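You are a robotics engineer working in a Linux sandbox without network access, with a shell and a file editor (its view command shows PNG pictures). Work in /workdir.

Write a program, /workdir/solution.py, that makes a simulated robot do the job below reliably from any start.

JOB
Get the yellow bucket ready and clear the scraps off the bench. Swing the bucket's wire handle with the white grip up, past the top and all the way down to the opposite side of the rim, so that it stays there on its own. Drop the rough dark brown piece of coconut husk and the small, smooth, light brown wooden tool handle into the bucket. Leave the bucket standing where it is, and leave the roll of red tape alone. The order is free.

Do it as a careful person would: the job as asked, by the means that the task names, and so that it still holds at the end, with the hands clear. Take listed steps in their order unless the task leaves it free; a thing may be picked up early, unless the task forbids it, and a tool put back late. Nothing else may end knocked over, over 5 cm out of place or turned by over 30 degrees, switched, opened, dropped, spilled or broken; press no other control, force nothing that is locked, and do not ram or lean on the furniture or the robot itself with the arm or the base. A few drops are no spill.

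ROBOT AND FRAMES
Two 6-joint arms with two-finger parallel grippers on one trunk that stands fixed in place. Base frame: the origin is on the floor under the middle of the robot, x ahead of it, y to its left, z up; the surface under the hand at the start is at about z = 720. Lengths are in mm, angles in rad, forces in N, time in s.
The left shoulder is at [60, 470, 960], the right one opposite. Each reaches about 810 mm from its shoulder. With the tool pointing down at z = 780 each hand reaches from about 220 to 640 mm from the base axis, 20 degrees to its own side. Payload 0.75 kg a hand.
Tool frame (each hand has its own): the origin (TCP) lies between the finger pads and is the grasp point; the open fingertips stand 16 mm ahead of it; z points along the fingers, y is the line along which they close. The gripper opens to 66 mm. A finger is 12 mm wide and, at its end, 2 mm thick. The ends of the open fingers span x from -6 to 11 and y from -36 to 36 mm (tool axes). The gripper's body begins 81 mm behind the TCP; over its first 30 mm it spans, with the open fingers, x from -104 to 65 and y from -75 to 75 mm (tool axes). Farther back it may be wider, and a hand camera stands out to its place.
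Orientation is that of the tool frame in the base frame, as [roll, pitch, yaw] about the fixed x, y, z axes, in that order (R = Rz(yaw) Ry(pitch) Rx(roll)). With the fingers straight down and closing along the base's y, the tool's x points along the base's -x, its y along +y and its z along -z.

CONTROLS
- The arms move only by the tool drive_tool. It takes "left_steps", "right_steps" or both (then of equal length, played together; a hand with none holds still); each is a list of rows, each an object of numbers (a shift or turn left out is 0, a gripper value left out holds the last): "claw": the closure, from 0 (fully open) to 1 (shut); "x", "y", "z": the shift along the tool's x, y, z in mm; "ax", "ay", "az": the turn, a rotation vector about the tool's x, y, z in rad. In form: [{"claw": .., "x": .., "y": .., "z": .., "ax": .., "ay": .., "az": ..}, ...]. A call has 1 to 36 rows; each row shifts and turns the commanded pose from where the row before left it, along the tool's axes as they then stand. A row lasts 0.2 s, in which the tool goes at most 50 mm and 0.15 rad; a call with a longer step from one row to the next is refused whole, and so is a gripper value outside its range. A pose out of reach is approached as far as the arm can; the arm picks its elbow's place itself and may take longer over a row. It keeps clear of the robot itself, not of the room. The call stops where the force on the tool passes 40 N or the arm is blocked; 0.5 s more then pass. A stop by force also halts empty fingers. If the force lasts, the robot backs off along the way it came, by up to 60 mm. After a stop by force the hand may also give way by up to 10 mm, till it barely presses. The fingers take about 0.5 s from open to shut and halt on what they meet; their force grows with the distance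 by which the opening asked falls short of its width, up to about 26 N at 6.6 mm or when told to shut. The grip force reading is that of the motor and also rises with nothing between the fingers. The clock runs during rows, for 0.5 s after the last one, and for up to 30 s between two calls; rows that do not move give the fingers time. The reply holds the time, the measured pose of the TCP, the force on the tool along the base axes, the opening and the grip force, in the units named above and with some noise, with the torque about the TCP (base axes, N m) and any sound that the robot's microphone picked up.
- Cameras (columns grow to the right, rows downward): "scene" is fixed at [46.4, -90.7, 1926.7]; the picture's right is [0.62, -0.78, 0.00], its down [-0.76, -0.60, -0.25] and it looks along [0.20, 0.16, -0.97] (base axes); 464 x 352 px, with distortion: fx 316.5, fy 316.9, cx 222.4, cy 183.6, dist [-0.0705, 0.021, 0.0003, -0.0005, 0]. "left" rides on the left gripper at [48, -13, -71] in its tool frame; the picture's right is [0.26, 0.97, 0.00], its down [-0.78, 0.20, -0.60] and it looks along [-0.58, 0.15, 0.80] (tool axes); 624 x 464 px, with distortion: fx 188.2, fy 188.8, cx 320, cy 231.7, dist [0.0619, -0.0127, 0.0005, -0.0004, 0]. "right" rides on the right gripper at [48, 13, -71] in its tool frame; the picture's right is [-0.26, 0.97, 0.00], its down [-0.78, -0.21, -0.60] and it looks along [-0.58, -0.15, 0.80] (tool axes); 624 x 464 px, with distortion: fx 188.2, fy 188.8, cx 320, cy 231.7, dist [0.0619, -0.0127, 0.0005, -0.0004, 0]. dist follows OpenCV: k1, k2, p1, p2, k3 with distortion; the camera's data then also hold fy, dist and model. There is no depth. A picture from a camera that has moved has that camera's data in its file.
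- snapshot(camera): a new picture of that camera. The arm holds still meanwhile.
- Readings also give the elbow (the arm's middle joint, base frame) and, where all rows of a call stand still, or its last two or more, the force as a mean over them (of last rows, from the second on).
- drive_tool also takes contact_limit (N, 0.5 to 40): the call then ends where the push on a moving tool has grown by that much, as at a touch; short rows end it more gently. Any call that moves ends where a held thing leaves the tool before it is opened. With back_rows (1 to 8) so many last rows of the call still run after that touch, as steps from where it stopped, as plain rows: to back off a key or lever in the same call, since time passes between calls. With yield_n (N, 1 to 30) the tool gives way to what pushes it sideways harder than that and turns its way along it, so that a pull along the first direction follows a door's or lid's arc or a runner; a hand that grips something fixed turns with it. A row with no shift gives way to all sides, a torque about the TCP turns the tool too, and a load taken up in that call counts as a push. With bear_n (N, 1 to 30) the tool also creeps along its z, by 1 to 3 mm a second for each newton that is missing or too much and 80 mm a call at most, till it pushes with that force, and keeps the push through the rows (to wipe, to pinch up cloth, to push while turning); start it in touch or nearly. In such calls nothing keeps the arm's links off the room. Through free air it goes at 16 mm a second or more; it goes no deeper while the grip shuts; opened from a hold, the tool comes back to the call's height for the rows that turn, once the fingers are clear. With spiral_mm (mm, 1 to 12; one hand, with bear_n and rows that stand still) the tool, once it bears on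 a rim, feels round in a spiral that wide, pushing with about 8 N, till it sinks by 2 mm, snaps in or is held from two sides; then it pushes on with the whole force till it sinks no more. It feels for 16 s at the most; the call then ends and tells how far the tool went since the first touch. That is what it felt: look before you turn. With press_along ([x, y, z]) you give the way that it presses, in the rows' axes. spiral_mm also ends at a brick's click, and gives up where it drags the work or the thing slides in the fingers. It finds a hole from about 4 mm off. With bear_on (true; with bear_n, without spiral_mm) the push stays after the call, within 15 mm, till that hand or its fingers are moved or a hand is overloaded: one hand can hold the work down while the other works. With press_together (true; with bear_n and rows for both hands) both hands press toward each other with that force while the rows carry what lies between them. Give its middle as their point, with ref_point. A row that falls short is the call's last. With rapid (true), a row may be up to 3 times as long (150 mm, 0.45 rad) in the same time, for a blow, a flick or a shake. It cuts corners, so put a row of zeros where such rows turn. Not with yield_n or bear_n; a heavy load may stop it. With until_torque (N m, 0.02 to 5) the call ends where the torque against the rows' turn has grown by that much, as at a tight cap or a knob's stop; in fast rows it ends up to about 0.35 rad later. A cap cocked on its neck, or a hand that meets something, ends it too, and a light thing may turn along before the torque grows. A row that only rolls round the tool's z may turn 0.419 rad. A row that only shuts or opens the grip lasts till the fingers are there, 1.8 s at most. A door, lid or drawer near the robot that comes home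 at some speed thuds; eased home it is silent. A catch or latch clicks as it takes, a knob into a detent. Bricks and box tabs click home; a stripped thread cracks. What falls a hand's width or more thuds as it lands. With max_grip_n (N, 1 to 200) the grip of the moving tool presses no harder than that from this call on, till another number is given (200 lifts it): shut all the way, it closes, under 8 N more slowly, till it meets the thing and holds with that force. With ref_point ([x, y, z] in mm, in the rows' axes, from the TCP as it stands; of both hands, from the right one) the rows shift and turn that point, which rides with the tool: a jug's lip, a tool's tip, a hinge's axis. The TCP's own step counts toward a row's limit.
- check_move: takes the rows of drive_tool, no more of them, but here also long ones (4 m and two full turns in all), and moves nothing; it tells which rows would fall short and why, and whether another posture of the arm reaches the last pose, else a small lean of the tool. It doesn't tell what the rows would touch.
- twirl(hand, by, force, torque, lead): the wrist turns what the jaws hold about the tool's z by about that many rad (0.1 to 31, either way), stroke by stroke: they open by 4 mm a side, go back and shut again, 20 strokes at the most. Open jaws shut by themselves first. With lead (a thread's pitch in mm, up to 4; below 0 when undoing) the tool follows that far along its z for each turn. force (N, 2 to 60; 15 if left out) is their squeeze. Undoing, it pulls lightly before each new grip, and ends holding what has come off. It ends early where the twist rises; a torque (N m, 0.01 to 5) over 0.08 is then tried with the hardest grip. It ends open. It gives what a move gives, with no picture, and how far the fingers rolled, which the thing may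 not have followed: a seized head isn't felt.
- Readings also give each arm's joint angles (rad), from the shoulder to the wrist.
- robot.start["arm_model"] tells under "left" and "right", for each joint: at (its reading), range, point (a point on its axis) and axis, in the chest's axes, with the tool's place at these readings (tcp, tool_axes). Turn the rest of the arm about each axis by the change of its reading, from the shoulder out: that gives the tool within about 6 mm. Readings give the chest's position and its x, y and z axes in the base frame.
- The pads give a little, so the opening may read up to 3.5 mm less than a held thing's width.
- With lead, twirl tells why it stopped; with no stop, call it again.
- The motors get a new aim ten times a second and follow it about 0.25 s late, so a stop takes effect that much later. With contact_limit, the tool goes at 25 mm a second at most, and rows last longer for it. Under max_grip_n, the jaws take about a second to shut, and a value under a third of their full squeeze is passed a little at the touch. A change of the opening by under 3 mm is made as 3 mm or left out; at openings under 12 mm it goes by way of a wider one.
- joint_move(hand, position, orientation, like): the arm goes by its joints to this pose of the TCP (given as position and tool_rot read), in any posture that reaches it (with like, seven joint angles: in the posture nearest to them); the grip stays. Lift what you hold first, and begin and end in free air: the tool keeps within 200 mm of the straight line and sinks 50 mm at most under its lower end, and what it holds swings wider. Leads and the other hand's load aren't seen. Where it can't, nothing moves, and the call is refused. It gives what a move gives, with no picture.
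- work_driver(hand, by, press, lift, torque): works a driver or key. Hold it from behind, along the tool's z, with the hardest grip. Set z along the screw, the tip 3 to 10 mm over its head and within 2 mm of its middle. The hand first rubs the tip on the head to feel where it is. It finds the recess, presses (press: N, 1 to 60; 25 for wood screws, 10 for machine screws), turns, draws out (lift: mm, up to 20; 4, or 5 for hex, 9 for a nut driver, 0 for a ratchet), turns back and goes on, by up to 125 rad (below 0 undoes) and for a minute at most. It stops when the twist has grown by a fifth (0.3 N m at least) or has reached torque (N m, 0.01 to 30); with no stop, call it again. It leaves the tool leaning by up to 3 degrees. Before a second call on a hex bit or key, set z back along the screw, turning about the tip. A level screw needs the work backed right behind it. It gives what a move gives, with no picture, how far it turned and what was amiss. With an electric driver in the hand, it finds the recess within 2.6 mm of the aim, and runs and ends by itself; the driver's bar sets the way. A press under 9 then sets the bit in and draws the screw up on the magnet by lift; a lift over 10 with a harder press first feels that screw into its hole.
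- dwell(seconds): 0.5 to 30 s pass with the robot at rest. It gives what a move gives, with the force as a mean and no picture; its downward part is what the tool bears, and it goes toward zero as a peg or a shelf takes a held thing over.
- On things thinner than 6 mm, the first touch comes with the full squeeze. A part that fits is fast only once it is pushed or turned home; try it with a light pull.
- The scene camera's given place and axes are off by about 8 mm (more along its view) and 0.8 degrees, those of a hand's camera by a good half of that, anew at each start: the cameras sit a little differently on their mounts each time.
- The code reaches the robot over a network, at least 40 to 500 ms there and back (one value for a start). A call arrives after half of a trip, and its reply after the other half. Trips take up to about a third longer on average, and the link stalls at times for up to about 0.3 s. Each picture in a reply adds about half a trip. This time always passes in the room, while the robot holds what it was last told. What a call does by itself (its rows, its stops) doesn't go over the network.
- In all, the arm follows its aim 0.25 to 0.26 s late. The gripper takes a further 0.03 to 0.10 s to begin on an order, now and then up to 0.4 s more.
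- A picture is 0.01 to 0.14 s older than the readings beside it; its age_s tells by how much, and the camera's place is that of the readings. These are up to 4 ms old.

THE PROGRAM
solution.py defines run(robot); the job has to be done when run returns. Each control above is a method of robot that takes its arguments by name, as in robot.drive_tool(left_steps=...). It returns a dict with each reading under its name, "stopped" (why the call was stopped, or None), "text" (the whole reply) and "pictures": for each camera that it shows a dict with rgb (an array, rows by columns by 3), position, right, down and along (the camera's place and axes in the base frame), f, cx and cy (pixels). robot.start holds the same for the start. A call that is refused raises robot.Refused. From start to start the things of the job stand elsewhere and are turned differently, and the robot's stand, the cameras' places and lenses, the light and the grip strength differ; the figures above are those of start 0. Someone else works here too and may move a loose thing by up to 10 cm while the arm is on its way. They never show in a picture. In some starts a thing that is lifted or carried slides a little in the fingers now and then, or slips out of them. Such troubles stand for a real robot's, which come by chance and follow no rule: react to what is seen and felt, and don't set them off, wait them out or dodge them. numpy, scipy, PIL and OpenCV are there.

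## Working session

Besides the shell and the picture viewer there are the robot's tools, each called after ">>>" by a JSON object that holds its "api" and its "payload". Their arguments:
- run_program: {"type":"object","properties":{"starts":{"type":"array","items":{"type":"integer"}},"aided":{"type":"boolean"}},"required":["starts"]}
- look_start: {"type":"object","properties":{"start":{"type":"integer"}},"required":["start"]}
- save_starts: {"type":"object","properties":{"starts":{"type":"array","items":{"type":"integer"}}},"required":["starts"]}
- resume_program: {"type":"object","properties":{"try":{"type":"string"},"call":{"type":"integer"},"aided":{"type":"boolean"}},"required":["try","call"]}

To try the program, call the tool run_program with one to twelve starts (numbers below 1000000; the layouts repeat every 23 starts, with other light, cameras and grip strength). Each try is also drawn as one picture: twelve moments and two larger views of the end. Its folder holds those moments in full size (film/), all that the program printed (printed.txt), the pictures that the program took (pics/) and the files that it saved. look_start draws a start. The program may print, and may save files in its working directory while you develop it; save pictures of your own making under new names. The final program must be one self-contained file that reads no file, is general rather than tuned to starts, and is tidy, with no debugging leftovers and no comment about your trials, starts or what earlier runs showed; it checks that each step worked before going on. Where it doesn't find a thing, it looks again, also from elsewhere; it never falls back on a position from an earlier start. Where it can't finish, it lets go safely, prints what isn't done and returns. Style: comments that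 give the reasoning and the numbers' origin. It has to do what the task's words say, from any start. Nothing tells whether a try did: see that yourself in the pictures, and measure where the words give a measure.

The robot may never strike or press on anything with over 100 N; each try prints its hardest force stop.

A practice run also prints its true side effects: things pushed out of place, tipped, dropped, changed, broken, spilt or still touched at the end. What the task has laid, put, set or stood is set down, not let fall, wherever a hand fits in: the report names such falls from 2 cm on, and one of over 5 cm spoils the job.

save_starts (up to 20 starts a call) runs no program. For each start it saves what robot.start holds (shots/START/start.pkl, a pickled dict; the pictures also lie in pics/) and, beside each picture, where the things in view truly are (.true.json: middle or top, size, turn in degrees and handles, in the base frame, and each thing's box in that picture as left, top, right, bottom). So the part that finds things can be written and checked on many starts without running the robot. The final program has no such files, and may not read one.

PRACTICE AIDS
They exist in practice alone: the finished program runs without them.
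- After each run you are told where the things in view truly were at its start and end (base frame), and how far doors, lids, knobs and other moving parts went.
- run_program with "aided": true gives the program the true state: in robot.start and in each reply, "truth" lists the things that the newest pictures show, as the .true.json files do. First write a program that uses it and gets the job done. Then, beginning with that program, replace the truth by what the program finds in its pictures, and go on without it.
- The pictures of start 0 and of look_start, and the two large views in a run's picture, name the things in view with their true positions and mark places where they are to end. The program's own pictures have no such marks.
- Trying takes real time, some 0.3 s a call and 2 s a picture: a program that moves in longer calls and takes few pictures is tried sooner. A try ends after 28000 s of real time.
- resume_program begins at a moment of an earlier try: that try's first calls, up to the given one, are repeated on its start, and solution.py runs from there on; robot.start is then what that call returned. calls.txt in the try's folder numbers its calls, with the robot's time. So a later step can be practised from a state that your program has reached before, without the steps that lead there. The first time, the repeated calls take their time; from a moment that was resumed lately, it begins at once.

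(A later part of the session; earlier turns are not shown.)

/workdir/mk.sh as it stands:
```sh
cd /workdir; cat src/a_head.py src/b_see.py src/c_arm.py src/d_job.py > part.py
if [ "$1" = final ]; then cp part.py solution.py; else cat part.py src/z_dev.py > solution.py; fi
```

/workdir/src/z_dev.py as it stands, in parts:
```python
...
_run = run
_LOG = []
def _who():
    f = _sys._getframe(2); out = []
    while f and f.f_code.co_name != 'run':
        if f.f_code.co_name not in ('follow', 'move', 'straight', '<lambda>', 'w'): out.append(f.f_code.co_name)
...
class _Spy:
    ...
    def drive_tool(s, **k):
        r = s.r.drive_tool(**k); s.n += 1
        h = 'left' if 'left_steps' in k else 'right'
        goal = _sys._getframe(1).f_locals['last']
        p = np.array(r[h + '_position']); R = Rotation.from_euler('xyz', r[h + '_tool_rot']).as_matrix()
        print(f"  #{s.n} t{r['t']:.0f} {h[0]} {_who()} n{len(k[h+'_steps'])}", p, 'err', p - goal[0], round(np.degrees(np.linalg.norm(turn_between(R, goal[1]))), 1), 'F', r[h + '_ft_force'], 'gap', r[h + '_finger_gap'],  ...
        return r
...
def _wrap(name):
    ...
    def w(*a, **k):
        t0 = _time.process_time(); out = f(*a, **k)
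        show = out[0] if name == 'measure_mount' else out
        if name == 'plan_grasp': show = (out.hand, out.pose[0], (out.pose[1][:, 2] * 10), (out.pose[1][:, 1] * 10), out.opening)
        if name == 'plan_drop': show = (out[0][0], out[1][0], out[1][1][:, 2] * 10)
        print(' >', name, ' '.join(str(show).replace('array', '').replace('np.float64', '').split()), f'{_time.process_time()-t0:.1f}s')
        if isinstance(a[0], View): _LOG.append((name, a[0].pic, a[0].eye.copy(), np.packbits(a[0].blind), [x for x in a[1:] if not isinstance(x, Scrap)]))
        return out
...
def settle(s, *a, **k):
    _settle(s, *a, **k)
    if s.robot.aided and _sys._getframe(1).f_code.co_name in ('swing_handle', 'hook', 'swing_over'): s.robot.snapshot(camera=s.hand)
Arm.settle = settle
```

View /workdir/pics/z.png

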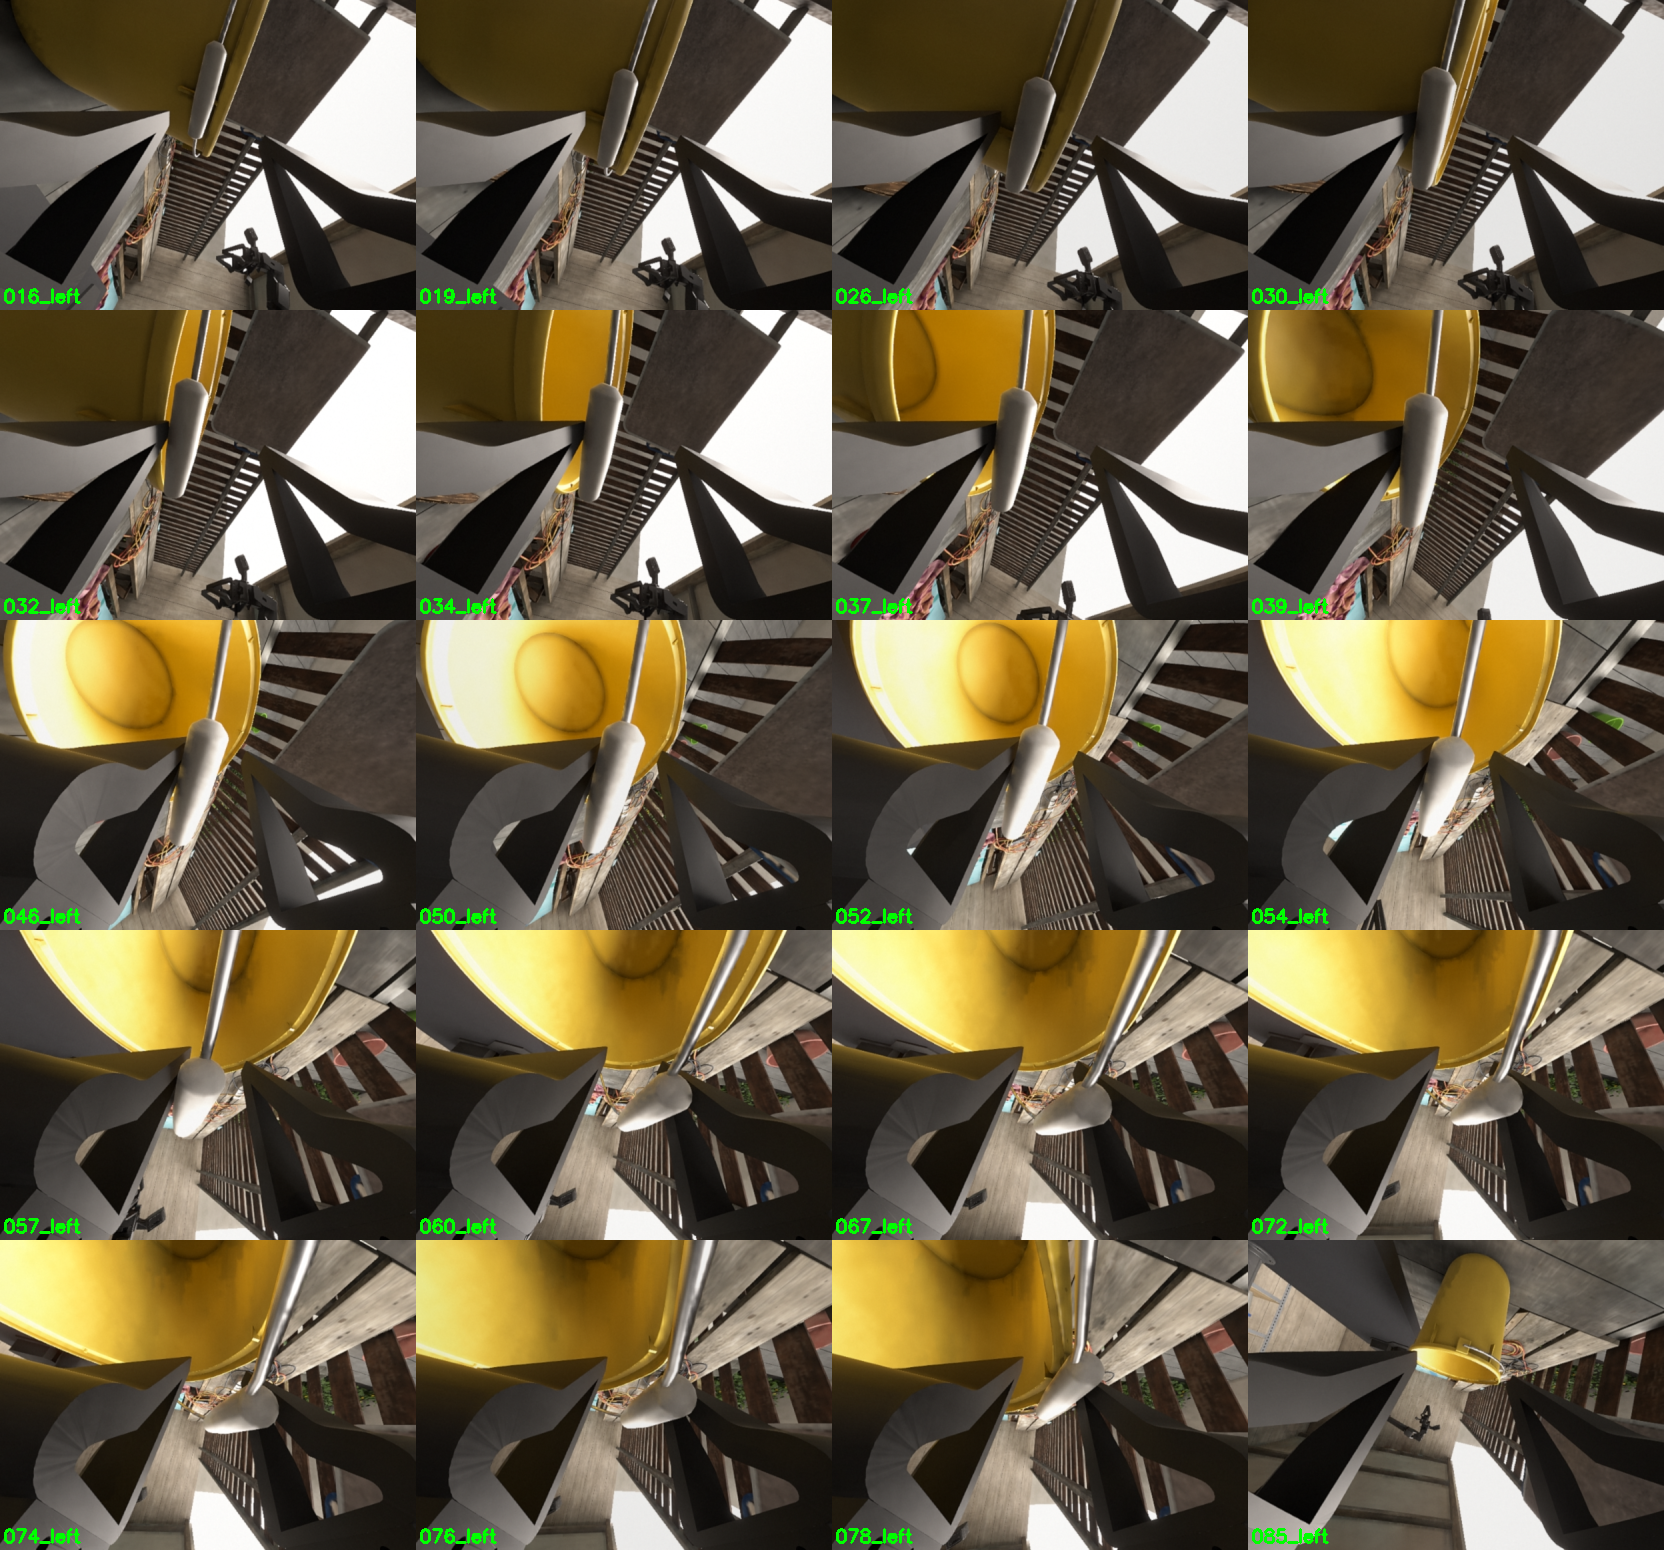

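```bash
cd /workdir && python - <<'E'
s=open('src/z_dev.py').read()
s=s.replace("_LOG = []\n","""_LOG = []
_F = open('dev.txt', 'w'); _print = print
def _p(*a): _print(*a, file=_F, flush=True)
""").replace(" print(f\"  #"," _p(f\"  #").replace("  print(' >'","  _p(' >'")
s=s.replace("in ('swing_handle', 'hook', 'swing_over')","in ('xx',)")
s+="def print(*a): _p(*a); _print(*a)\n"
open('src/z_dev.py','w').write(s)
E
sh mk.sh
```

```text
(no output)
```

>>> {"api": "run_program", "payload": {"starts": [0,2,3,4,5,6,7,13,14,15,20,21], "aided": true}}

```text
start 0: the program ran to its end; ended at 187 s after 114 calls; force stops 0; side effects: none; picture: runs/008_start0/film.png
truly, at the start (base frame, mm): bucket handle middle [310.0, -38.0, 958.0], turned to 93.0 degrees (shut 93.0, open -93.0); piece of coconut husk middle [244.0, -290.0, 748.0], turned 111.0 degrees; bucket middle [442.0, -37.0, 852.0], turned -90.0 degrees; loose wooden handle middle [392.0, 145.0, 732.0], turned -90.0 degrees
truly, at the end (base frame, mm): bucket handle middle [575.0, -38.0, 958.0], turned to -93.0 degrees (shut 93.0, open -93.0); piece of coconut husk middle [445.0, -34.0, 737.0], turned 156.0 degrees; bucket middle [442.0, -37.0, 852.0], turned -90.0 degrees; loose wooden handle middle [392.0, 145.0, 732.0], turned -90.0 degrees; insulating tape middle [322.0, -437.0, 729.0], turned -90.0 degrees
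truly, parts that move: bucket handle turns from 93 (shut) to -93 (open) degrees: 93 at the start, -93 to 93 on the way, -93 at the end; tool drawer slides from 0 (shut) to 260 (open) mm: 0 at the start, 0 to 0 on the way, 0 at the end
True
True
SETBACK the fingers missed the wooden tool handle

start 2: the program ran to its end; ended at 110 s after 77 calls; force stops 0; side effects: none; picture: runs/008_start2/film.png
truly, at the start (base frame, mm): bucket handle middle [260.0, 12.0, 958.0], turned to 93.0 degrees (shut 93.0, open -93.0); piece of coconut husk middle [408.0, -339.0, 748.0], turned 99.0 degrees; bucket middle [392.0, 13.0, 852.0], turned -90.0 degrees; loose wooden handle middle [342.0, 195.0, 732.0], turned -90.0 degrees; insulating tape middle [272.0, -387.0, 729.0], turned -90.0 degrees
truly, at the end (base frame, mm): bucket handle middle [260.0, 12.0, 958.0], turned to 93.0 degrees (shut 93.0, open -93.0); piece of coconut husk middle [418.0, 3.0, 737.0], turned -136.0 degrees; bucket middle [392.0, 12.0, 852.0], turned -90.0 degrees; loose wooden handle middle [438.0, 225.0, 732.0], turned -92.0 degrees; insulating tape middle [272.0, -387.0, 729.0], turned -90.0 degrees
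truly, parts that move: bucket handle turns from 93 (shut) to -93 (open) degrees: 93 at the start, 93 to 93 on the way, 93 at the end; tape drawer slides from 0 (shut) to 260 (open) mm: 0 at the start, 0 to 0 on the way, 0 at the end
SETBACK the hand's camera doesn't find the grip
True
SETBACK the wooden tool handle is not under the hand

start 3: the program ran to its end; ended at 185 s after 131 calls; force stops 0; side effects: none; picture: runs/008_start3/film.png
truly, at the start (base frame, mm): bucket handle middle [260.0, 12.0, 958.0], turned to 93.0 degrees (shut 93.0, open -93.0); piece of coconut husk middle [379.0, -367.0, 748.0], turned 114.0 degrees; bucket middle [392.0, 13.0, 852.0], turned -90.0 degrees; loose wooden handle middle [342.0, 195.0, 732.0], turned -90.0 degrees; insulating tape middle [272.0, -387.0, 729.0], turned -90.0 degrees
truly, at the end (base frame, mm): bucket handle middle [522.0, 15.0, 958.0], turned to -93.0 degrees (shut 93.0, open -93.0); piece of coconut husk middle [398.0, 34.0, 752.0], turned -140.0 degrees; bucket middle [389.0, 14.0, 852.0], turned -90.0 degrees; loose wooden handle middle [451.0, -40.0, 736.0], turned 46.0 degrees; insulating tape middle [272.0, -387.0, 729.0], turned -90.0 degrees
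truly, parts that move: bucket handle turns from 93 (shut) to -93 (open) degrees: 93 at the start, -93 to 93 on the way, -93 at the end
True
True
True

start 4: the program ran to its end; ended at 170 s after 124 calls; force stops 0; side effects: none; picture: runs/008_start4/film.png
truly, at the start (base frame, mm): bucket handle middle [310.0, 62.0, 958.0], turned to 93.0 degrees (shut 93.0, open -93.0); piece of coconut husk middle [454.0, -235.0, 748.0], turned 171.0 degrees; bucket middle [442.0, 63.0, 852.0], turned -90.0 degrees; loose wooden handle middle [392.0, 245.0, 732.0], turned -90.0 degrees; insulating tape middle [322.0, -337.0, 729.0], turned -90.0 degrees
truly, at the end (base frame, mm): bucket handle middle [573.0, 64.0, 958.0], turned to -93.0 degrees (shut 93.0, open -93.0); piece of coconut husk middle [435.0, 40.0, 737.0], turned 112.0 degrees; bucket middle [440.0, 64.0, 852.0], turned -90.0 degrees; loose wooden handle middle [492.0, 61.0, 736.0], turned -61.0 degrees
truly, parts that move: bucket handle turns from 93 (shut) to -93 (open) degrees: 93 at the start, -93 to 93 on the way, -93 at the end; tape drawer slides from 0 (shut) to 260 (open) mm: 0 at the start, 0 to 0 on the way, 0 at the end; tool drawer slides from 0 (shut) to 260 (open) mm: 0 at the start, 0 to 0 on the way, 0 at the end
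True
True
True

start 5: the program ran to its end; ended at 132 s after 102 calls; force stops 0; side effects: none; picture: runs/008_start5/film.png
truly, at the start (base frame, mm): bucket handle middle [310.0, -38.0, 958.0], turned to 93.0 degrees (shut 93.0, open -93.0); piece of coconut husk middle [449.0, -414.0, 748.0], turned 127.0 degrees; bucket middle [442.0, -38.0, 852.0], turned -90.0 degrees; loose wooden handle middle [393.0, 145.0, 732.0], turned -90.0 degrees
truly, at the end (base frame, mm): bucket handle middle [577.0, -38.0, 958.0], turned to -93.0 degrees (shut 93.0, open -93.0); piece of coconut husk middle [469.0, -41.0, 737.0], turned 167.0 degrees; bucket middle [445.0, -38.0, 852.0], turned -90.0 degrees; loose wooden handle middle [467.0, 184.0, 732.0], turned -90.0 degrees; insulating tape middle [322.0, -438.0, 729.0], turned -90.0 degrees
truly, parts that move: bucket handle turns from 93 (shut) to -93 (open) degrees: 93 at the start, -93 to 93 on the way, -93 at the end; tool drawer slides from 0 (shut) to 260 (open) mm: 0 at the start, 0 to 0 on the way, 0 at the end
True
True
SETBACK the wooden tool handle is not under the hand

start 6: the program ran to its end; ended at 115 s after 83 calls; force stops 0; side effects: none; picture: runs/008_start6/film.png
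truly, at the start (base frame, mm): bucket handle middle [260.0, 12.0, 958.0], turned to 93.0 degrees (shut 93.0, open -93.0); piece of coconut husk middle [414.0, -198.0, 748.0], turned 41.0 degrees; bucket middle [393.0, 12.0, 852.0], turned -90.0 degrees; loose wooden handle middle [343.0, 195.0, 732.0], turned -90.0 degrees
truly, at the end (base frame, mm): bucket handle middle [515.0, 12.0, 958.0], turned to -93.0 degrees (shut 93.0, open -93.0); piece of coconut husk middle [414.0, -198.0, 748.0], turned 41.0 degrees; bucket middle [382.0, 12.0, 852.0], turned -90.0 degrees; loose wooden handle middle [275.0, 291.0, 732.0], turned -20.0 degrees; insulating tape middle [272.0, -388.0, 729.0], turned -90.0 degrees
truly, parts that move: bucket handle turns from 93 (shut) to -93 (open) degrees: 93 at the start, -93 to 93 on the way, -93 at the end; tape drawer slides from 0 (shut) to 260 (open) mm: 0 at the start, 0 to 0 on the way, 0 at the end
True
SETBACK the piece of coconut husk is not in sight
SETBACK the left arm stopped: stopped in row 5 (left hand): the held thing left the tool; the commanded pose is now the measured one

start 7: the program ran to its end; ended at 224 s after 141 calls; force stops 0; side effects: none; picture: runs/008_start7/film.png
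truly, at the start (base frame, mm): bucket handle middle [260.0, -38.0, 958.0], turned to 93.0 degrees (shut 93.0, open -93.0); piece of coconut husk middle [392.0, -415.0, 748.0], turned -173.0 degrees; bucket middle [392.0, -38.0, 852.0], turned -90.0 degrees; loose wooden handle middle [343.0, 145.0, 732.0], turned -90.0 degrees
truly, at the end (base frame, mm): bucket handle middle [522.0, -39.0, 958.0], turned to -93.0 degrees (shut 93.0, open -93.0); piece of coconut husk middle [385.0, -53.0, 737.0], turned -137.0 degrees; bucket middle [390.0, -38.0, 852.0], turned -90.0 degrees; loose wooden handle middle [453.0, -43.0, 736.0], turned 97.0 degrees; insulating tape middle [272.0, -438.0, 729.0], turned -90.0 degrees
truly, parts that move: bucket handle turns from 93 (shut) to -93 (open) degrees: 93 at the start, -93 to 93 on the way, -93 at the end; tape drawer slides from 0 (shut) to 260 (open) mm: 0 at the start, 0 to 0 on the way, 0 at the end
True
True
True

start 13: the program ran to its end; ended at 169 s after 125 calls; force stops 0; side effects: none; picture: runs/008_start13/film.png
truly, at the start (base frame, mm): bucket handle middle [310.0, -38.0, 958.0], turned to 93.0 degrees (shut 93.0, open -93.0); piece of coconut husk middle [430.0, -255.0, 748.0], turned 3.0 degrees; bucket middle [442.0, -37.0, 852.0], turned -90.0 degrees; loose wooden handle middle [392.0, 145.0, 732.0], turned -90.0 degrees; insulating tape middle [322.0, -437.0, 729.0], turned -90.0 degrees
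truly, at the end (base frame, mm): bucket handle middle [309.0, -37.0, 958.0], turned to 93.0 degrees (shut 93.0, open -93.0); piece of coconut husk middle [442.0, -34.0, 737.0], turned -18.0 degrees; bucket middle [442.0, -37.0, 852.0], turned -90.0 degrees; loose wooden handle middle [516.0, -1.0, 736.0], turned 119.0 degrees; insulating tape middle [322.0, -437.0, 729.0], turned -90.0 degrees
truly, parts that move: bucket handle turns from 93 (shut) to -93 (open) degrees: 93 at the start, 37.1 to 93 on the way, 93 at the end; tool drawer slides from 0 (shut) to 260 (open) mm: 0 at the start, 0 to 0 on the way, 0 at the end
False
True
True

start 14: the program ran to its end; ended at 156 s after 107 calls; force stops 0; side effects: none; picture: runs/008_start14/film.png
truly, at the start (base frame, mm): bucket handle middle [310.0, 62.0, 958.0], turned to 93.0 degrees (shut 93.0, open -93.0); piece of coconut husk middle [461.0, -138.0, 748.0], turned 1.0 degrees; bucket middle [442.0, 63.0, 852.0], turned -90.0 degrees; loose wooden handle middle [392.0, 245.0, 732.0], turned -90.0 degrees; insulating tape middle [322.0, -337.0, 729.0], turned -90.0 degrees
truly, at the end (base frame, mm): bucket handle middle [572.0, 65.0, 958.0], turned to -93.0 degrees (shut 93.0, open -93.0); piece of coconut husk middle [461.0, -138.0, 748.0], turned 1.0 degrees; bucket middle [439.0, 63.0, 852.0], turned -89.0 degrees; loose wooden handle middle [440.0, 39.0, 736.0], turned -22.0 degrees; insulating tape middle [322.0, -337.0, 729.0], turned -90.0 degrees
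truly, parts that move: bucket handle turns from 93 (shut) to -93 (open) degrees: 93 at the start, -93 to 93 on the way, -93 at the end; tape drawer slides from 0 (shut) to 260 (open) mm: 0 at the start, 0 to 0 on the way, 0 at the end; tool drawer slides from 0 (shut) to 260 (open) mm: 0 at the start, 0 to 0 on the way, 0 at the end
True
SETBACK the fingers missed the piece of coconut husk
True

start 15: the program crashed; ended at 66 s after 46 calls; force stops 1, the hardest at 40 N; side effects: none; picture: runs/008_start15/film.png
truly, at the start (base frame, mm): bucket handle middle [260.0, -38.0, 958.0], turned to 93.0 degrees (shut 93.0, open -93.0); piece of coconut husk middle [252.0, -281.0, 748.0], turned -86.0 degrees; bucket middle [392.0, -38.0, 852.0], turned -90.0 degrees; loose wooden handle middle [343.0, 145.0, 732.0], turned -90.0 degrees
truly, at the end (base frame, mm): bucket handle middle [339.0, -33.0, 1086.0], turned to 23.9 degrees (shut 93.0, open -93.0); piece of coconut husk middle [252.0, -281.0, 748.0], turned -86.0 degrees; bucket middle [392.0, -34.0, 852.0], turned -91.0 degrees; loose wooden handle middle [343.0, 145.0, 732.0], turned -90.0 degrees; insulating tape middle [272.0, -438.0, 729.0], turned -90.0 degrees
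truly, parts that move: bucket handle turns from 93 (shut) to -93 (open) degrees: 93 at the start, 3 to 93 on the way, 23.9 at the end; tape drawer slides from 0 (shut) to 260 (open) mm: 0 at the start, 0 to 0 on the way, 0 at the end
SETBACK the left hand doesn't get to its place
Traceback (most recent call last):
  File "solution.py", line 912, in run
    try: _run(_Spy(robot))
         ~~~~^^^^^^^^^^^^^
  File "solution.py", line 864, in run
    job.let_go()
    ~~~~~~~~~~^^
  File "solution.py", line 854, in let_go
    arm.park()
    ~~~~~~~~^^
  File "solution.py", line 582, in park
    self.travel(goal)
    ~~~~~~~~~~~^^^^^^
  File "solution.py", line 576, in travel
    self.move(best)
    ~~~~~~~~~^^^^^^
  File "solution.py", line 523, in move
    raise Setback(f"the {self.hand} arm stopped: {stopped}")
<run_path>.Setback: the left arm stopped: stopped in row 2 (left hand): the force on the tool passed its limit at 40 N (the readings are from after the stop); the commanded pose is now the measured one

start 20: the program ran to its end; ended at 166 s after 119 calls; force stops 0; side effects: none; picture: runs/008_start20/film.png
truly, at the start (base frame, mm): bucket handle middle [310.0, 62.0, 958.0], turned to 93.0 degrees (shut 93.0, open -93.0); piece of coconut husk middle [426.0, -153.0, 748.0], turned -37.0 degrees; bucket middle [442.0, 63.0, 852.0], turned -90.0 degrees; loose wooden handle middle [392.0, 245.0, 732.0], turned -90.0 degrees; insulating tape middle [322.0, -337.0, 729.0], turned -90.0 degrees
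truly, at the end (base frame, mm): bucket handle middle [575.0, 62.0, 958.0], turned to -93.0 degrees (shut 93.0, open -93.0); piece of coconut husk middle [421.0, 76.0, 737.0], turned 3.0 degrees; bucket middle [442.0, 62.0, 852.0], turned -90.0 degrees; loose wooden handle middle [465.0, 27.0, 736.0], turned 3.0 degrees; insulating tape middle [322.0, -337.0, 729.0], turned -90.0 degrees
truly, parts that move: bucket handle turns from 93 (shut) to -93 (open) degrees: 93 at the start, -93 to 93 on the way, -93 at the end; tape drawer slides from 0 (shut) to 260 (open) mm: 0 at the start, 0 to 0 on the way, 0 at the end; tool drawer slides from 0 (shut) to 260 (open) mm: 0 at the start, 0 to 0 on the way, 0 at the end
True
True
True

start 21: the program ran to its end; ended at 118 s after 89 calls; force stops 0; side effects: none; picture: runs/008_start21/film.png
truly, at the start (base frame, mm): bucket handle middle [260.0, -38.0, 958.0], turned to 93.0 degrees (shut 93.0, open -93.0); piece of coconut husk middle [459.0, -247.0, 748.0], turned 2.0 degrees; bucket middle [392.0, -38.0, 852.0], turned -90.0 degrees; loose wooden handle middle [343.0, 145.0, 732.0], turned -90.0 degrees
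truly, at the end (base frame, mm): bucket handle middle [521.0, -40.0, 958.0], turned to -93.0 degrees (shut 93.0, open -93.0); piece of coconut husk middle [459.0, -247.0, 748.0], turned 2.0 degrees; bucket middle [389.0, -38.0, 852.0], turned -91.0 degrees; loose wooden handle middle [421.0, -53.0, 736.0], turned 152.0 degrees; insulating tape middle [272.0, -438.0, 729.0], turned -90.0 degrees
truly, parts that move: bucket handle turns from 93 (shut) to -93 (open) degrees: 93 at the start, -93 to 93 on the way, -93 at the end; tape drawer slides from 0 (shut) to 260 (open) mm: 0 at the start, 0 to 0 on the way, 0 at the end
True
SETBACK the piece of coconut husk is not in sight
True
```

```bash
cd /workdir && cut -c1-170 runs/008_start15/dev.txt | grep -v 'look<' | sed -n '2,4p;7,100p' | awk 'NR<16 || NR>28'; echo; cut -c1-150 runs/008_start13/dev.txt | sed -n '2,/find_wire/p' | grep -v 'look<\|snap' | head -44
```

```text
  #2 snap scene [('t handle', 93.0, [260.0, -38.0, 958.0]), ('bucket', None, [392.0, -38.0, 852.0])]
 > find_bucket [382. 0.2 985. ] 0.0s
 > find_tape [ 264.5 -390.8 740. ] 0.0s
  #5 snap left [('t handle', 93.0, [260.0, -38.0, 958.0]), ('bucket', None, [392.0, -38.0, 852.0])]
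 > measure_mount [-2. 3.6 12. ] 0.2s
 > find_tape None 0.0s
  #6 t15 l travel<aim_at_grip n33 [112.5 -21.2 994.9] err [-0.5 -0.2 -1.2] 1.0 F [-2.0, -3.2, 5.1] gap 65.9  
  #7 t16 l settle<aim_at_grip n1 [112.8 -21.1 989.7] err [-0.2 -0.1 -6.4] 0.8 F [-2.4, -9.1, 3.9] gap 65.9  
  #8 t17 l settle<aim_at_grip n1 [112.9 -21.7 987.2] err [-0.1 -0.7 -8.9] 0.8 F [-4.2, -17.0, -1.8] gap 65.9  
  #9 t18 l settle<aim_at_grip n1 [113.  -21.4 989.3] err [-0.  -0.4 -6.8] 0.9 F [-6.1, -22.4, -4.8] gap 65.9  
  #10 t19 l settle<aim_at_grip n1 [112.7 -21.  993.7] err [-0.3  0.  -2.4] 0.7 F [-1.2, -5.9, -7.5] gap 65.9  
  #12 snap left [('t handle', 93.0, [260.0, -38.0, 958.0]), ('bucket', None, [392.0, -38.0, 852.0])]
 > find_grip [232.1 -57.2 973.1] 0.1s
  #13 t22 l travel<aim_at_grip n3 [ 163.9  -65.1 1019.5] err [-1.7  4.7 19. ] 2.3 F [3.3, 24.7, -0.9] gap 65.9  
  #14 t23 l settle<aim_at_grip n2 [ 165.9  -70.9 1000.3] err [ 0.3 -1.1 -0.2] 0.3 F [3.3, 23.5, 0.3] gap 65.9  
  #28 t40 l settle<swing_handle n1 [ 269.2  -39.3 1086.7] err [1.  0.8 0.7] 0.4 F [2.5, -23.0, 2.7] gap 65.9  
  #29 t42 l settle<swing_handle n5 [ 287.2  -36.8 1100.4] err [-4.1  2.9  2.5] 0.4 F [-3.0, 12.3, -8.2] gap 65.9  
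  #30 t43 l settle<swing_handle n1 [ 291.   -37.  1108.2] err [-0.3  2.7 10.3] 1.1 F [-4.0, 25.0, -8.7] gap 65.9  
  #31 t44 l settle<swing_handle n2 [ 291.6  -39.7 1103.2] err [ 0.3 -0.   5.3] 0.6 F [-3.3, 8.2, 0.7] gap 65.9  
  #32 t45 l settle<swing_handle n1 [ 291.5  -40.8 1096.3] err [ 0.2 -1.1 -1.6] 0.2 F [-2.4, 24.0, -6.6] gap 65.9  
  #33 t49 l fingers<swing_handle n1 [ 292.1  -40.9 1092.5] err [ 0.6 -0.1 -3.8] 0.7 F [-2.1, 22.7, -2.7] gap 20.0  
  #34 t50 l fingers<swing_handle n1 [ 291.9  -41.7 1091.5] err [-0.2 -0.8 -1. ] 0.4 F [-1.5, -0.9, 1.0] gap 38.1  
  #35 t52 l settle<swing_handle n5 [ 323.1  -38.3 1115.7] err [0.8 0.9 2.4] 0.5 F [-8.4, 29.0, -13.2] gap 38.1  
  #36 t54 l settle<swing_handle n4 [ 349.1  -44.1 1096. ] err [  2.5  -5.1 -27. ] 3.2 F [-0.2, -3.2, -6.5] gap 38.1  
  #37 t55 l settle<swing_handle n4 [ 347.2  -40.3 1127.5] err [ 0.6 -1.3  4.5] 0.7 F [8.9, -21.3, 7.5] gap 38.1  
  #38 t56 l settle<swing_handle n1 [ 347.4  -38.7 1126.7] err [0.8 0.3 3.7] 0.6 F [12.3, -30.5, 14.5] gap 38.1  
  #39 t58 l settle<swing_handle n4 [ 371.3  -37.  1126.5] err [-1.2  2.2 -1.5] 0.9 F [-2.9, 2.9, -7.4] gap 38.1  
  #40 t59 l settle<swing_handle n3 [ 391.7  -36.3 1142.7] err [-1.3  3.4 15.6] 1.6 F [-9.1, 13.0, -8.4] gap 38.1  
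  #41 t60 l settle<swing_handle n3 [ 394.4  -38.7 1140.9] err [ 1.4  1.  13.8] 2.2 F [9.0, -9.4, 16.8] gap 37.7  
  #42 t61 l settle<swing_handle n2 [ 392.5  -38.1 1140.3] err [-0.5  1.6 13.2] 1.7 F [1.6, -1.0, 13.4] gap 37.7  
  #43 t62 l settle<swing_handle n2 [ 389.2  -38.4 1140.2] err [-3.8  1.3 13.1] 1.1 F [-15.2, 22.6, 1.0] gap 37.7  
  #44 t64 l settle<swing_handle n2 [ 391.6  -38.1 1140.2] err [-1.4  1.6 13.1] 1.2 F [-3.7, 7.2, 21.4] gap 37.4  
SETBACK the left hand doesn't get to its place
  #45 t65 l fingers<let_go n1 [ 391.2  -38.5 1141.5] err [-0.4 -0.4  1.3] 0.4 F [-9.2, 13.4, 16.2] gap 65.1  
  #46 t66 l travel<park n21 [ 388.   -33.  1145.4] err [  88.  -503.     5.4] 97.8 F [-16.0, 23.4, -15.6] gap 65.5 stopped in row 2 (left hand): the force on the tool pas

 > find_bucket [435.9 -38.6 985. ] 0.1s
 > find_tape [ 306.3 -422.8 740. ] 0.0s
 > find_swing_direction [ 1. -0. 0.] 0.0s
  #2 t3 r travel<ready n8 [ 333.  -382.5  955. ] err [ 3.  -2.5  5. ] 0.8 F [1.8, -0.6, 5.1] gap 66.1  
 > measure_mount [-7.2 -0.6 4. ] 0.2s
 > find_tape [ 323. -467.8 740. ] 0.0s
  #5 t11 r travel<aim_at_grip n30 [164.  -20.3 993.6] err [-2.8  2.3 -2.5] 0.8 F [-1.6, 1.5, 4.6] gap 66.1  
  #6 t11 r settle<aim_at_grip n1 [166.4 -21.9 987.7] err [-0.4  0.7 -8.4] 1.1 F [-2.8, 9.4, 0.8] gap 66.1  
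  #7 t12 r settle<aim_at_grip n1 [166.4 -22.4 986.7] err [-0.4  0.2 -9.4] 1.3 F [-4.7, 17.7, -5.3] gap 66.1  
  #8 t13 r settle<aim_at_grip n1 [166.8 -23.3 995. ] err [ 0.  -0.7 -1.1] 0.2 F [-4.7, 15.0, -4.9] gap 66.1  
 > find_grip [286.4 -13.4 982.5] 0.3s
  #11 t15 r travel<aim_at_grip n2 [ 217.7   -7.8 1008.5] err [-2.1 -1.8 -1.5] 0.4 F [-1.0, -1.0, -6.6] gap 66.1  
  #12 t16 r settle<aim_at_grip n1 [ 220.7   -5.7 1012.9] err [0.9 0.3 2.9] 0.5 F [-0.7, -4.6, -4.5] gap 66.1  
 > find_grip [293.1 -13.5 977.4] 0.1s
  #15 t18 r settle<swing_handle n3 [255.5 -24.1 997.7] err [ 0.1  3.2 -0.9] 0.4 F [-1.1, 17.6, -4.8] gap 66.1  
  #16 t19 r settle<swing_handle n1 [255.7 -26.7 998.4] err [ 0.3  0.6 -0.2] 0.3 F [-2.0, 18.3, -5.5] gap 66.1  
  #17 t21 r settle<swing_handle n5 [284.6 -29.3 996.5] err [-0.2 -1.5  4.1] 0.3 F [0.8, 14.2, -3.0] gap 66.1  
  #18 t22 r settle<swing_handle n1 [285.1 -28.9 996.6] err [ 0.3 -1.1  4.2] 0.7 F [-1.1, 4.6, -0.5] gap 66.1  
  #19 t22 r settle<swing_handle n1 [285.2 -28.6 997.2] err [ 0.4 -0.8  4.8] 0.7 F [1.0, -4.9, 2.1] gap 66.1  
  #20 t23 r settle<swing_handle n1 [285.1 -28.1 995.7] err [ 0.3 -0.3  3.3] 0.3 F [-0.1, -6.1, 3.7] gap 66.1  
  #21 t24 r settle<swing_handle n1 [284.9 -28.1 993.2] err [ 0.1 -0.3  0.8] 0.2 F [-1.0, -4.0, 5.0] gap 66.1  
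  #22 t26 r settle<swing_handle n5 [285.7 -26.  999.9] err [ -1.5   1.9 -23. ] 2.8 F [-0.5, 0.3, -8.9] gap 66.1  
  #23 t27 r settle<swing_handle n4 [ 287.6  -27.5 1024.5] err [0.4 0.4 1.6] 0.1 F [-2.2, -0.1, -8.8] gap 66.1  
  #24 t29 r settle<swing_handle n5 [ 288.2  -26.  1048.5] err [ 0.4  1.9 -0.8] 0.2 F [0.0, 0.7, -9.3] gap 66.1  
  #25 t30 r settle<swing_handle n5 [ 297.2  -27.3 1071.2] err [-1.3  0.8  0.5] 0.0 F [-1.1, 1.8, -8.5] gap 66.1  
  #26 t32 r settle<swing_handle n6 [ 320.1  -26.9 1091.3] err [-0.1  1.5 -1.1] 0.8 F [-1.1, 2.5, -8.1] gap 66.1  
  #27 t34 r settle<swing_handle n5 [ 344.4  -29.6 1107.5] err [ 1.1 -0.8  3.2] 0.7 F [-2.0, -0.4, -7.2] gap 66.1  
  #28 t34 r settle<swing_handle n1 [ 344.4  -28.1 1107.6] err [1.1 0.7 3.3] 0.7 F [1.6, 13.2, 2.0] gap 66.1  
  #29 t35 r settle<swing_handle n1 [ 344.   -28.8 1102.1] err [ 0.7  0.  -2.2] 0.4 F [5.7, 22.3, 3.2] gap 66.1  
  #30 t39 r fingers<swing_handle n1 [ 343.8  -29.7 1101.6] err [-0.2 -0.9 -0.5] 0.3 F [0.1, -2.9, -1.7] gap 20.5  
  #31 t40 r fingers<swing_handle n1 [ 343.8  -29.4 1101.6] err [0.  0.3 0. ] 0.2 F [3.5, 15.6, 0.5] gap 38.5  
  #32 t42 r settle<swing_handle n5 [ 372.5  -32.9 1136.7] err [-2.1 -3.5 17.5] 2.2 F [-9.0, -20.8, -12.8] gap 38.5  
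  #33 t43 r settle<swing_handle n3 [ 374.8  -29.3 1119.5] err [0.2 0.1 0.3] 0.6 F [-7.3, -16.2, -8.5] gap 38.5  
  #34 t44 r settle<swing_handle n4 [ 398.4  -30.7 1127.5] err [-0.4 -1.  -1.6] 0.5 F [-13.3, -22.3, -15.1] gap 38.5  
  #35 t46 r settle<swing_handle n4 [ 425.   -29.7 1134.2] err [ 0.8  0.1 -0.7] 0.6 F [-15.9, -18.6, -13.0] gap 38.5  
  #36 t47 r settle<swing_handle n3 [ 445.2  -29.2 1137.7] err [0.3 0.2 4. ] 0.5 F [-0.2, 1.2, 6.0] gap 38.5  
  #37 t49 r settle<swing_handle n3 [ 464.1  -29.3 1127.9] err [-0.9 -1.  -1.3] 0.3 F [-12.6, -9.5, -6.5] gap 38.5  
  #38 t50 r settle<swing_handle n3 [ 483.7  -25.5 1118.3] err [-0.1 -0.  -2.9] 0.7 F [-21.6, -14.1, -9.8] gap 38.5  
  #39 t51 r settle<swing_handle n4 [ 508.   -24.4 1110.7] err [0.2 0.6 1.6] 0.6 F [1.4, 2.1, 4.8] gap 38.5  
  #40 t53 r settle<swing_handle n4 [ 529.1  -25.3 1094.6] err [-0.4  1.   0.9] 0.6 F [-5.0, -3.4, 1.6] gap 38.5  
  #41 t54 r settle<swing_handle n4 [ 549.   -26.9 1074.5] err [ 0.8 -0.3 -0.4] 0.3 F [4.1, 3.1, 7.1] gap 38.5  
  #42 t56 r settle<swing_handle n4 [ 561.9  -26.8 1049.9] err [-1.4 -0.4 -3.4] 1.0 F [-24.2, -14.7, -6.1] gap 38.5  
  #43 t57 r settle<swing_handle n3 [ 574.5  -26.6 1032.2] err [ 0.3 -0.   2.4] 0.4 F [-20.0, -11.8, -2.6] gap 38.5  
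  #44 t59 r fingers<swing_handle n1 [ 574.6  -26.6 1031.6] err [ 0.1  0.  -0.6] 0.1 F [-3.6, -1.9, -0.8] gap 66.1  
```

View /workdir/runs/008_start15/film.png

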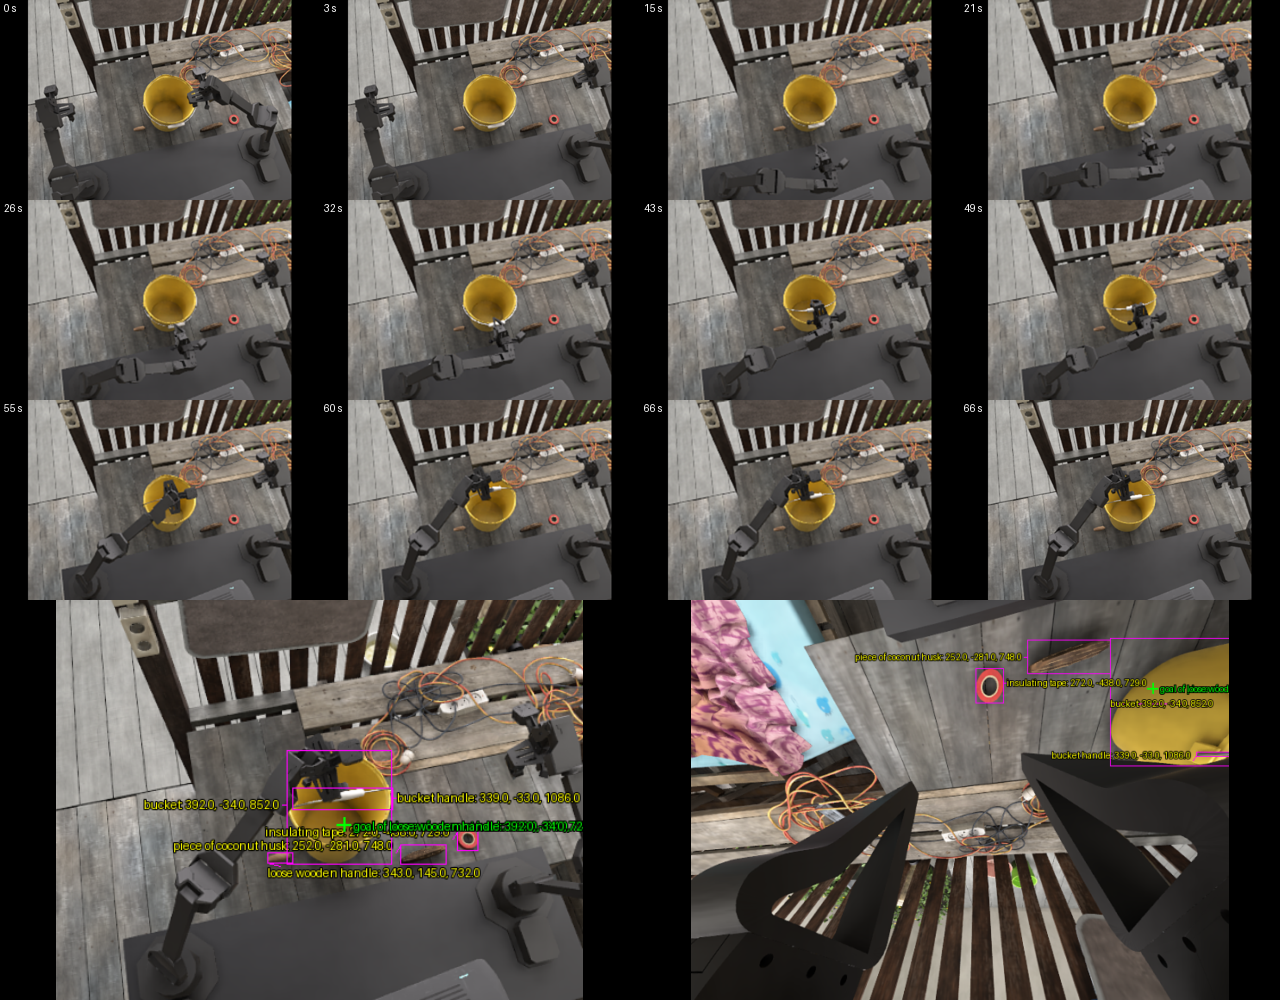

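```bash
cd /workdir && head -c 600 runs/008_start13/calls.txt; echo; for s in 0 2 3 4 5 6 7 13 14 15 20 21; do echo "$s $(grep -m1 'snap scene' runs/008_start$s/dev.txt | sed 's/.*None, //') $(grep -m1 find_bucket runs/008_start$s/dev.txt| cut -c15-35) $(grep find_grip runs/008_start$s/dev.txt | cut -c13-35 | tr '\n' ' ')"; done; for s in 0 14; do grep -B12 'SETBACK' runs/008_start$s/dev.txt | cut -c1-200; done;  grep -B16 'left the tool' runs/008_start6/dev.txt | cut -c1-200
```

```text
1 0.2 s snapshot
2 2.6 s drive_tool
3 3.4 s drive_tool
4 3.5 s snapshot
5 10.6 s drive_tool
6 11.4 s drive_tool
7 12.2 s drive_tool
8 13.0 s drive_tool
9 13.8 s drive_tool
10 13.8 s snapshot
11 15.4 s drive_tool
12 16.2 s drive_tool
13 17.0 s drive_tool
14 17.1 s snapshot
15 18.4 s drive_tool
16 19.2 s drive_tool
17 20.8 s drive_tool
18 21.6 s drive_tool
19 22.4 s drive_tool
20 23.2 s drive_tool
21 23.9 s drive_tool
22 25.6 s drive_tool
23 27.0 s drive_tool
24 28.6 s drive_tool
25 30.1 s drive_tool
26 31.9 s drive_tool
27 33.5 s drive_tool
28 34.5 s drive_tool
29 35.3 s drive_tool
30 39.3 s dr
0 [442.0, -37.0, 852.0])]  [436.1 -33.2 985. ]   [295.2 -27.6 970.1] 0.  [298.3 -27.9 965.9] 0. 
2 [392.0, 13.0, 852.0])]  [408.6 14.6 985. ] 0  [243.6 18.3 947.6] 0.1  None 0.0s  None 0.0s  None 0.0s 
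3 [392.0, 13.0, 852.0])]  [391.9 20.9 985. ] 0  [245.5 24.4 941.2] 0.0  [248.9 24.5 943.3] 0.0 
4 [442.0, 63.0, 852.0])]  [442.4 63.5 985. ] 0  [305.2 82.9 960.3] 0.0  [309.2 79.9 960. ] 0.1 
5 [442.0, -38.0, 852.0])]  [450.7 -33.6 985. ]   [294.4 -26.4 970. ] 0.  [298.3 -27.4 967.5] 0. 
6 [393.0, 12.0, 852.0])]  [394.7 13.5 985. ] 0  [239.7 4.2 957.5] 0.0s  [241.5 5.1 957.1] 0.0s 
7 [392.0, -38.0, 852.0])]  [406.3 -27.9 985. ]   [220.8 -44.5 958.9] 0.  None 0.0s  None 0.0s  [240.9 -32.7 956.1] 0. 
13 [442.0, -37.0, 852.0])]  [435.9 -38.6 985. ]   [286.4 -13.4 982.5] 0.  [293.1 -13.5 977.4] 0. 
14 [442.0, 63.0, 852.0])]  [447.9 43.2 985. ] 0  [293.6 57.7 962.4] 0.0  [297.3 57.7 960.9] 0.1 
15 [392.0, -38.0, 852.0])]  [382. 0.2 985. ] 0.0  [232.1 -57.2 973.1] 0.  [241.1 -55.1 971. ] 0. 
20 [442.0, 63.0, 852.0])]  [431.6 49.5 985. ] 0  [295.7 63.5 963.6] 0.0  [299.3 62.8 961.3] 0.0 
21 [392.0, -38.0, 852.0])]  [404. -41.2 985. ] 0  [244.7 -33.5 959.8] 0.  [245.9 -32.7 958.2] 0. 
 > plan_grasp ('left', ([395. , 150.6, 735.2]), ([ 0.1, -4.1, -9.1]), ([-10. , -0.3, 0. ]), 66.0) 0.0s
  #103 t170 l travel<pick n3 [390.5 177.2 783.9] err [-3.8  4.2 -1.5] 0.7 F [-9.1, 6.8, 6.2] gap 65.9  
  #104 t171 l settle<pick n1 [394.3 171.7 785. ] err [ 0.  -1.3 -0.4] 0.2 F [-9.4, 8.3, 4.7] gap 65.9  
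  #105 t172 l look<pick n1 [394.4 171.7 785. ] err [0.1 0.  0. ] 0.1 F [-9.6, 7.7, 3.9] gap 65.9  
  #106 snap left [('t handle', -93.0, [575.0, -38.0, 958.0]), ('bucket', None, [442.0, -37.0, 852.0])]
 > find_scraps [Scrap(centre=([396.7, 150.9, 732.5]), along=([-0.1, 1. , 0. ]), size=(75, 25, 25), misfit=(0.8082478458059067), whole=True)] 0.0s
 > plan_grasp ('left', ([396.4, 156. , 735.2]), ([ 0.2, -4.1, -9.1]), ([-10. , -0.6, -0. ]), 66.0) 0.1s
  #107 t174 l settle<pick n1 [395.7 172.5 780.7] err [ 0.4 -2.5  2.6] 0.6 F [-4.9, 2.6, 4.9] gap 65.9  
  #108 t175 l settle<pick n1 [398.4 173.5 780. ] err [ 3.1 -1.5  1.9] 0.4 F [3.0, -1.7, 4.1] gap 65.9  
  #109 t176 l settle<pick n1 [394.7 175.6 777.1] err [-0.6  0.6 -1. ] 0.2 F [2.4, -2.8, 3.1] gap 65.9  
  #110 t178 l pick<clear n12 [391.4 177.  763.9] err [-5.2 25.1 37.8] 0.9 F [3.5, -4.4, -6.4] gap 65.9 stopped in row 4 (left hand): the force on the tool changed by as much 
  #111 t179 l fingers<pick n1 [391.5 178.8 763.6] err [ 0.1  1.8 -0.3] 0.4 F [4.7, -4.0, -6.0] gap 0.0  
SETBACK the fingers missed the wooden tool handle
  #59 snap right [('t handle', -93.0, [572.0, 65.0, 958.0]), ('bucket', None, [439.0, 63.0, 852.0])]
 > find_scraps [Scrap(centre=([ 464.9, -130.9, 748. ]), along=([-1. , -0.1, 0. ]), size=(139, 27, 56), misfit=(1.169850656929743), whole=True), Scrap(centre=([ 467.7, -125.7, 733.5]), along=([-1. , -0
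 > plan_grasp ('right', ([ 468.7, -134.9, 759.4]), ([-0.2, 3.4, -9.4]), ([-0.5, 9.4, 3.4]), 49) 0.1s
  #60 t85 r travel<pick n3 [ 474.  -156.8  814.1] err [ 4.3 -3.1  3. ] 0.3 F [-13.0, -8.0, 3.2] gap 66.0  
  #61 t86 r settle<pick n1 [ 473.3 -150.8  812.8] err [3.6 2.9 1.7] 0.9 F [5.7, 2.3, 5.0] gap 66.0  
  #62 t87 r look<pick n1 [ 473.2 -150.7  812.7] err [-0.1  0.1 -0.1] 0.0 F [5.4, 3.7, 4.4] gap 66.0  
  #63 snap right [('t handle', -93.0, [572.0, 65.0, 958.0]), ('bucket', None, [439.0, 63.0, 852.0])]
 > find_scraps [Scrap(centre=([ 466.7, -131.7, 748. ]), along=([-1. , -0.1, 0. ]), size=(139, 27, 56), misfit=(1.6909665034455845), whole=False), Scrap(centre=([ 471.2, -127.6, 733.5]), along=([-1. , 
 > plan_grasp ('right', ([ 470.4, -135.7, 759.4]), ([-0.2, 3.4, -9.4]), ([-0.5, 9.4, 3.4]), 49) 0.1s
  #64 t88 r settle<pick n1 [ 471.  -151.4  805.6] err [-0.2  0.4  2. ] 0.6 F [4.1, 2.0, 5.3] gap 66.0  
  #65 t90 r pick<clear n10 [ 466.9 -150.   789.9] err [ -3.5 -14.3  30.5] 0.6 F [6.8, 5.0, -4.2] gap 49.0 stopped in row 4 (right hand): the force on the tool changed by as muc 
  #66 t91 r fingers<pick n1 [ 465.4 -151.9  792.4] err [-1.5 -1.9  2.5] 0.8 F [-3.1, -0.7, -0.3] gap 0.0  
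SETBACK the fingers missed the piece of coconut husk
  #69 snap left [('t handle', -93.0, [515.0, 12.0, 958.0]), ('bucket', None, [382.0, 12.0, 852.0])]
 > find_scraps [Scrap(centre=([344.5, 195.3, 732.5]), along=([0., 1., 0.]), size=(75, 25, 25), misfit=(0.744100575001281), whole=True)] 0.0s
 > plan_grasp ('left', ([344.7, 200.3, 735.2]), ([-0.1, -4.1, -9.1]), ([-10. , 0.4, 0. ]), 66.0) 0.0s
  #70 t96 l travel<pick n2 [342.6 226.2 782.1] err [-2.9  3.6 -3.3] 0.8 F [-8.6, 6.1, 5.9] gap 65.9  
  #71 t96 l settle<pick n1 [344.3 222.7 783.5] err [-1.2  0.1 -1.9] 0.4 F [-5.3, 5.8, 3.8] gap 65.9  
  #72 t97 l look<pick n1 [344.4 222.6 783.5] err [ 0.1 -0.1  0. ] 0.0 F [-6.1, 5.5, 3.7] gap 65.9  
  #73 snap left [('t handle', -93.0, [515.0, 12.0, 958.0]), ('bucket', None, [382.0, 12.0, 852.0])]
 > find_scraps [Scrap(centre=([342.6, 196.9, 732.5]), along=([0., 1., 0.]), size=(75, 25, 25), misfit=(0.8370115582236599), whole=True)] 0.0s
 > plan_grasp ('left', ([342.7, 201.9, 735.2]), ([-0.1, -4.1, -9.1]), ([-10. , 0.1, -0. ]), 66.0) 0.1s
  #74 t98 l settle<pick n1 [346.2 219.4 781.7] err [ 3.2 -1.6  3.6] 0.6 F [-3.5, 2.8, 5.5] gap 65.9  
  #75 t99 l settle<pick n1 [345.4 218.4 779.2] err [ 2.4 -2.6  1.1] 0.6 F [4.5, 0.4, 4.7] gap 65.9  
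  #76 t100 l settle<pick n1 [342.3 220.2 778. ] err [-0.7 -0.8 -0.1] 0.3 F [1.9, -2.7, 3.1] gap 65.9  
  #77 t103 l pick<clear n12 [338.6 208.5 736.7] err [-4.  10.7 10.6] 0.7 F [-2.5, 1.1, 0.5] gap 65.9 stopped in row 11 (left hand): the force on the tool changed by as muc 
  #78 t105 l fingers<pick n1 [338.5 209.5 736.1] err [-0.1  1.  -0.6] 0.9 F [1.0, 0.0, -0.1] gap 23.4  
  #79 t107 l pick<clear n8 [342.6 247.9 837.5] err [-0.8 -2.8 -7.3] 0.8 F [6.8, -5.8, -7.8] gap 23.4  
 > plan_drop (([ 366. , 22.3, 1085. ]), ([ 366. , 22.3, 1025. ]), ([ 2.8, -4.1, -8.7])) 0.2s
  #80 t109 l travel<drop n35 [363.  283.  916.7] err [  -3.   260.7 -168.3] 25.3 F [1.8, -1.0, 0.6] gap 0.0 stopped in row 5 (left hand): the held thing left the tool; the comman ['heard: thud']
SETBACK the left arm stopped: stopped in row 5 (left hand): the held thing left the tool; the commanded pose is now the measured one
```

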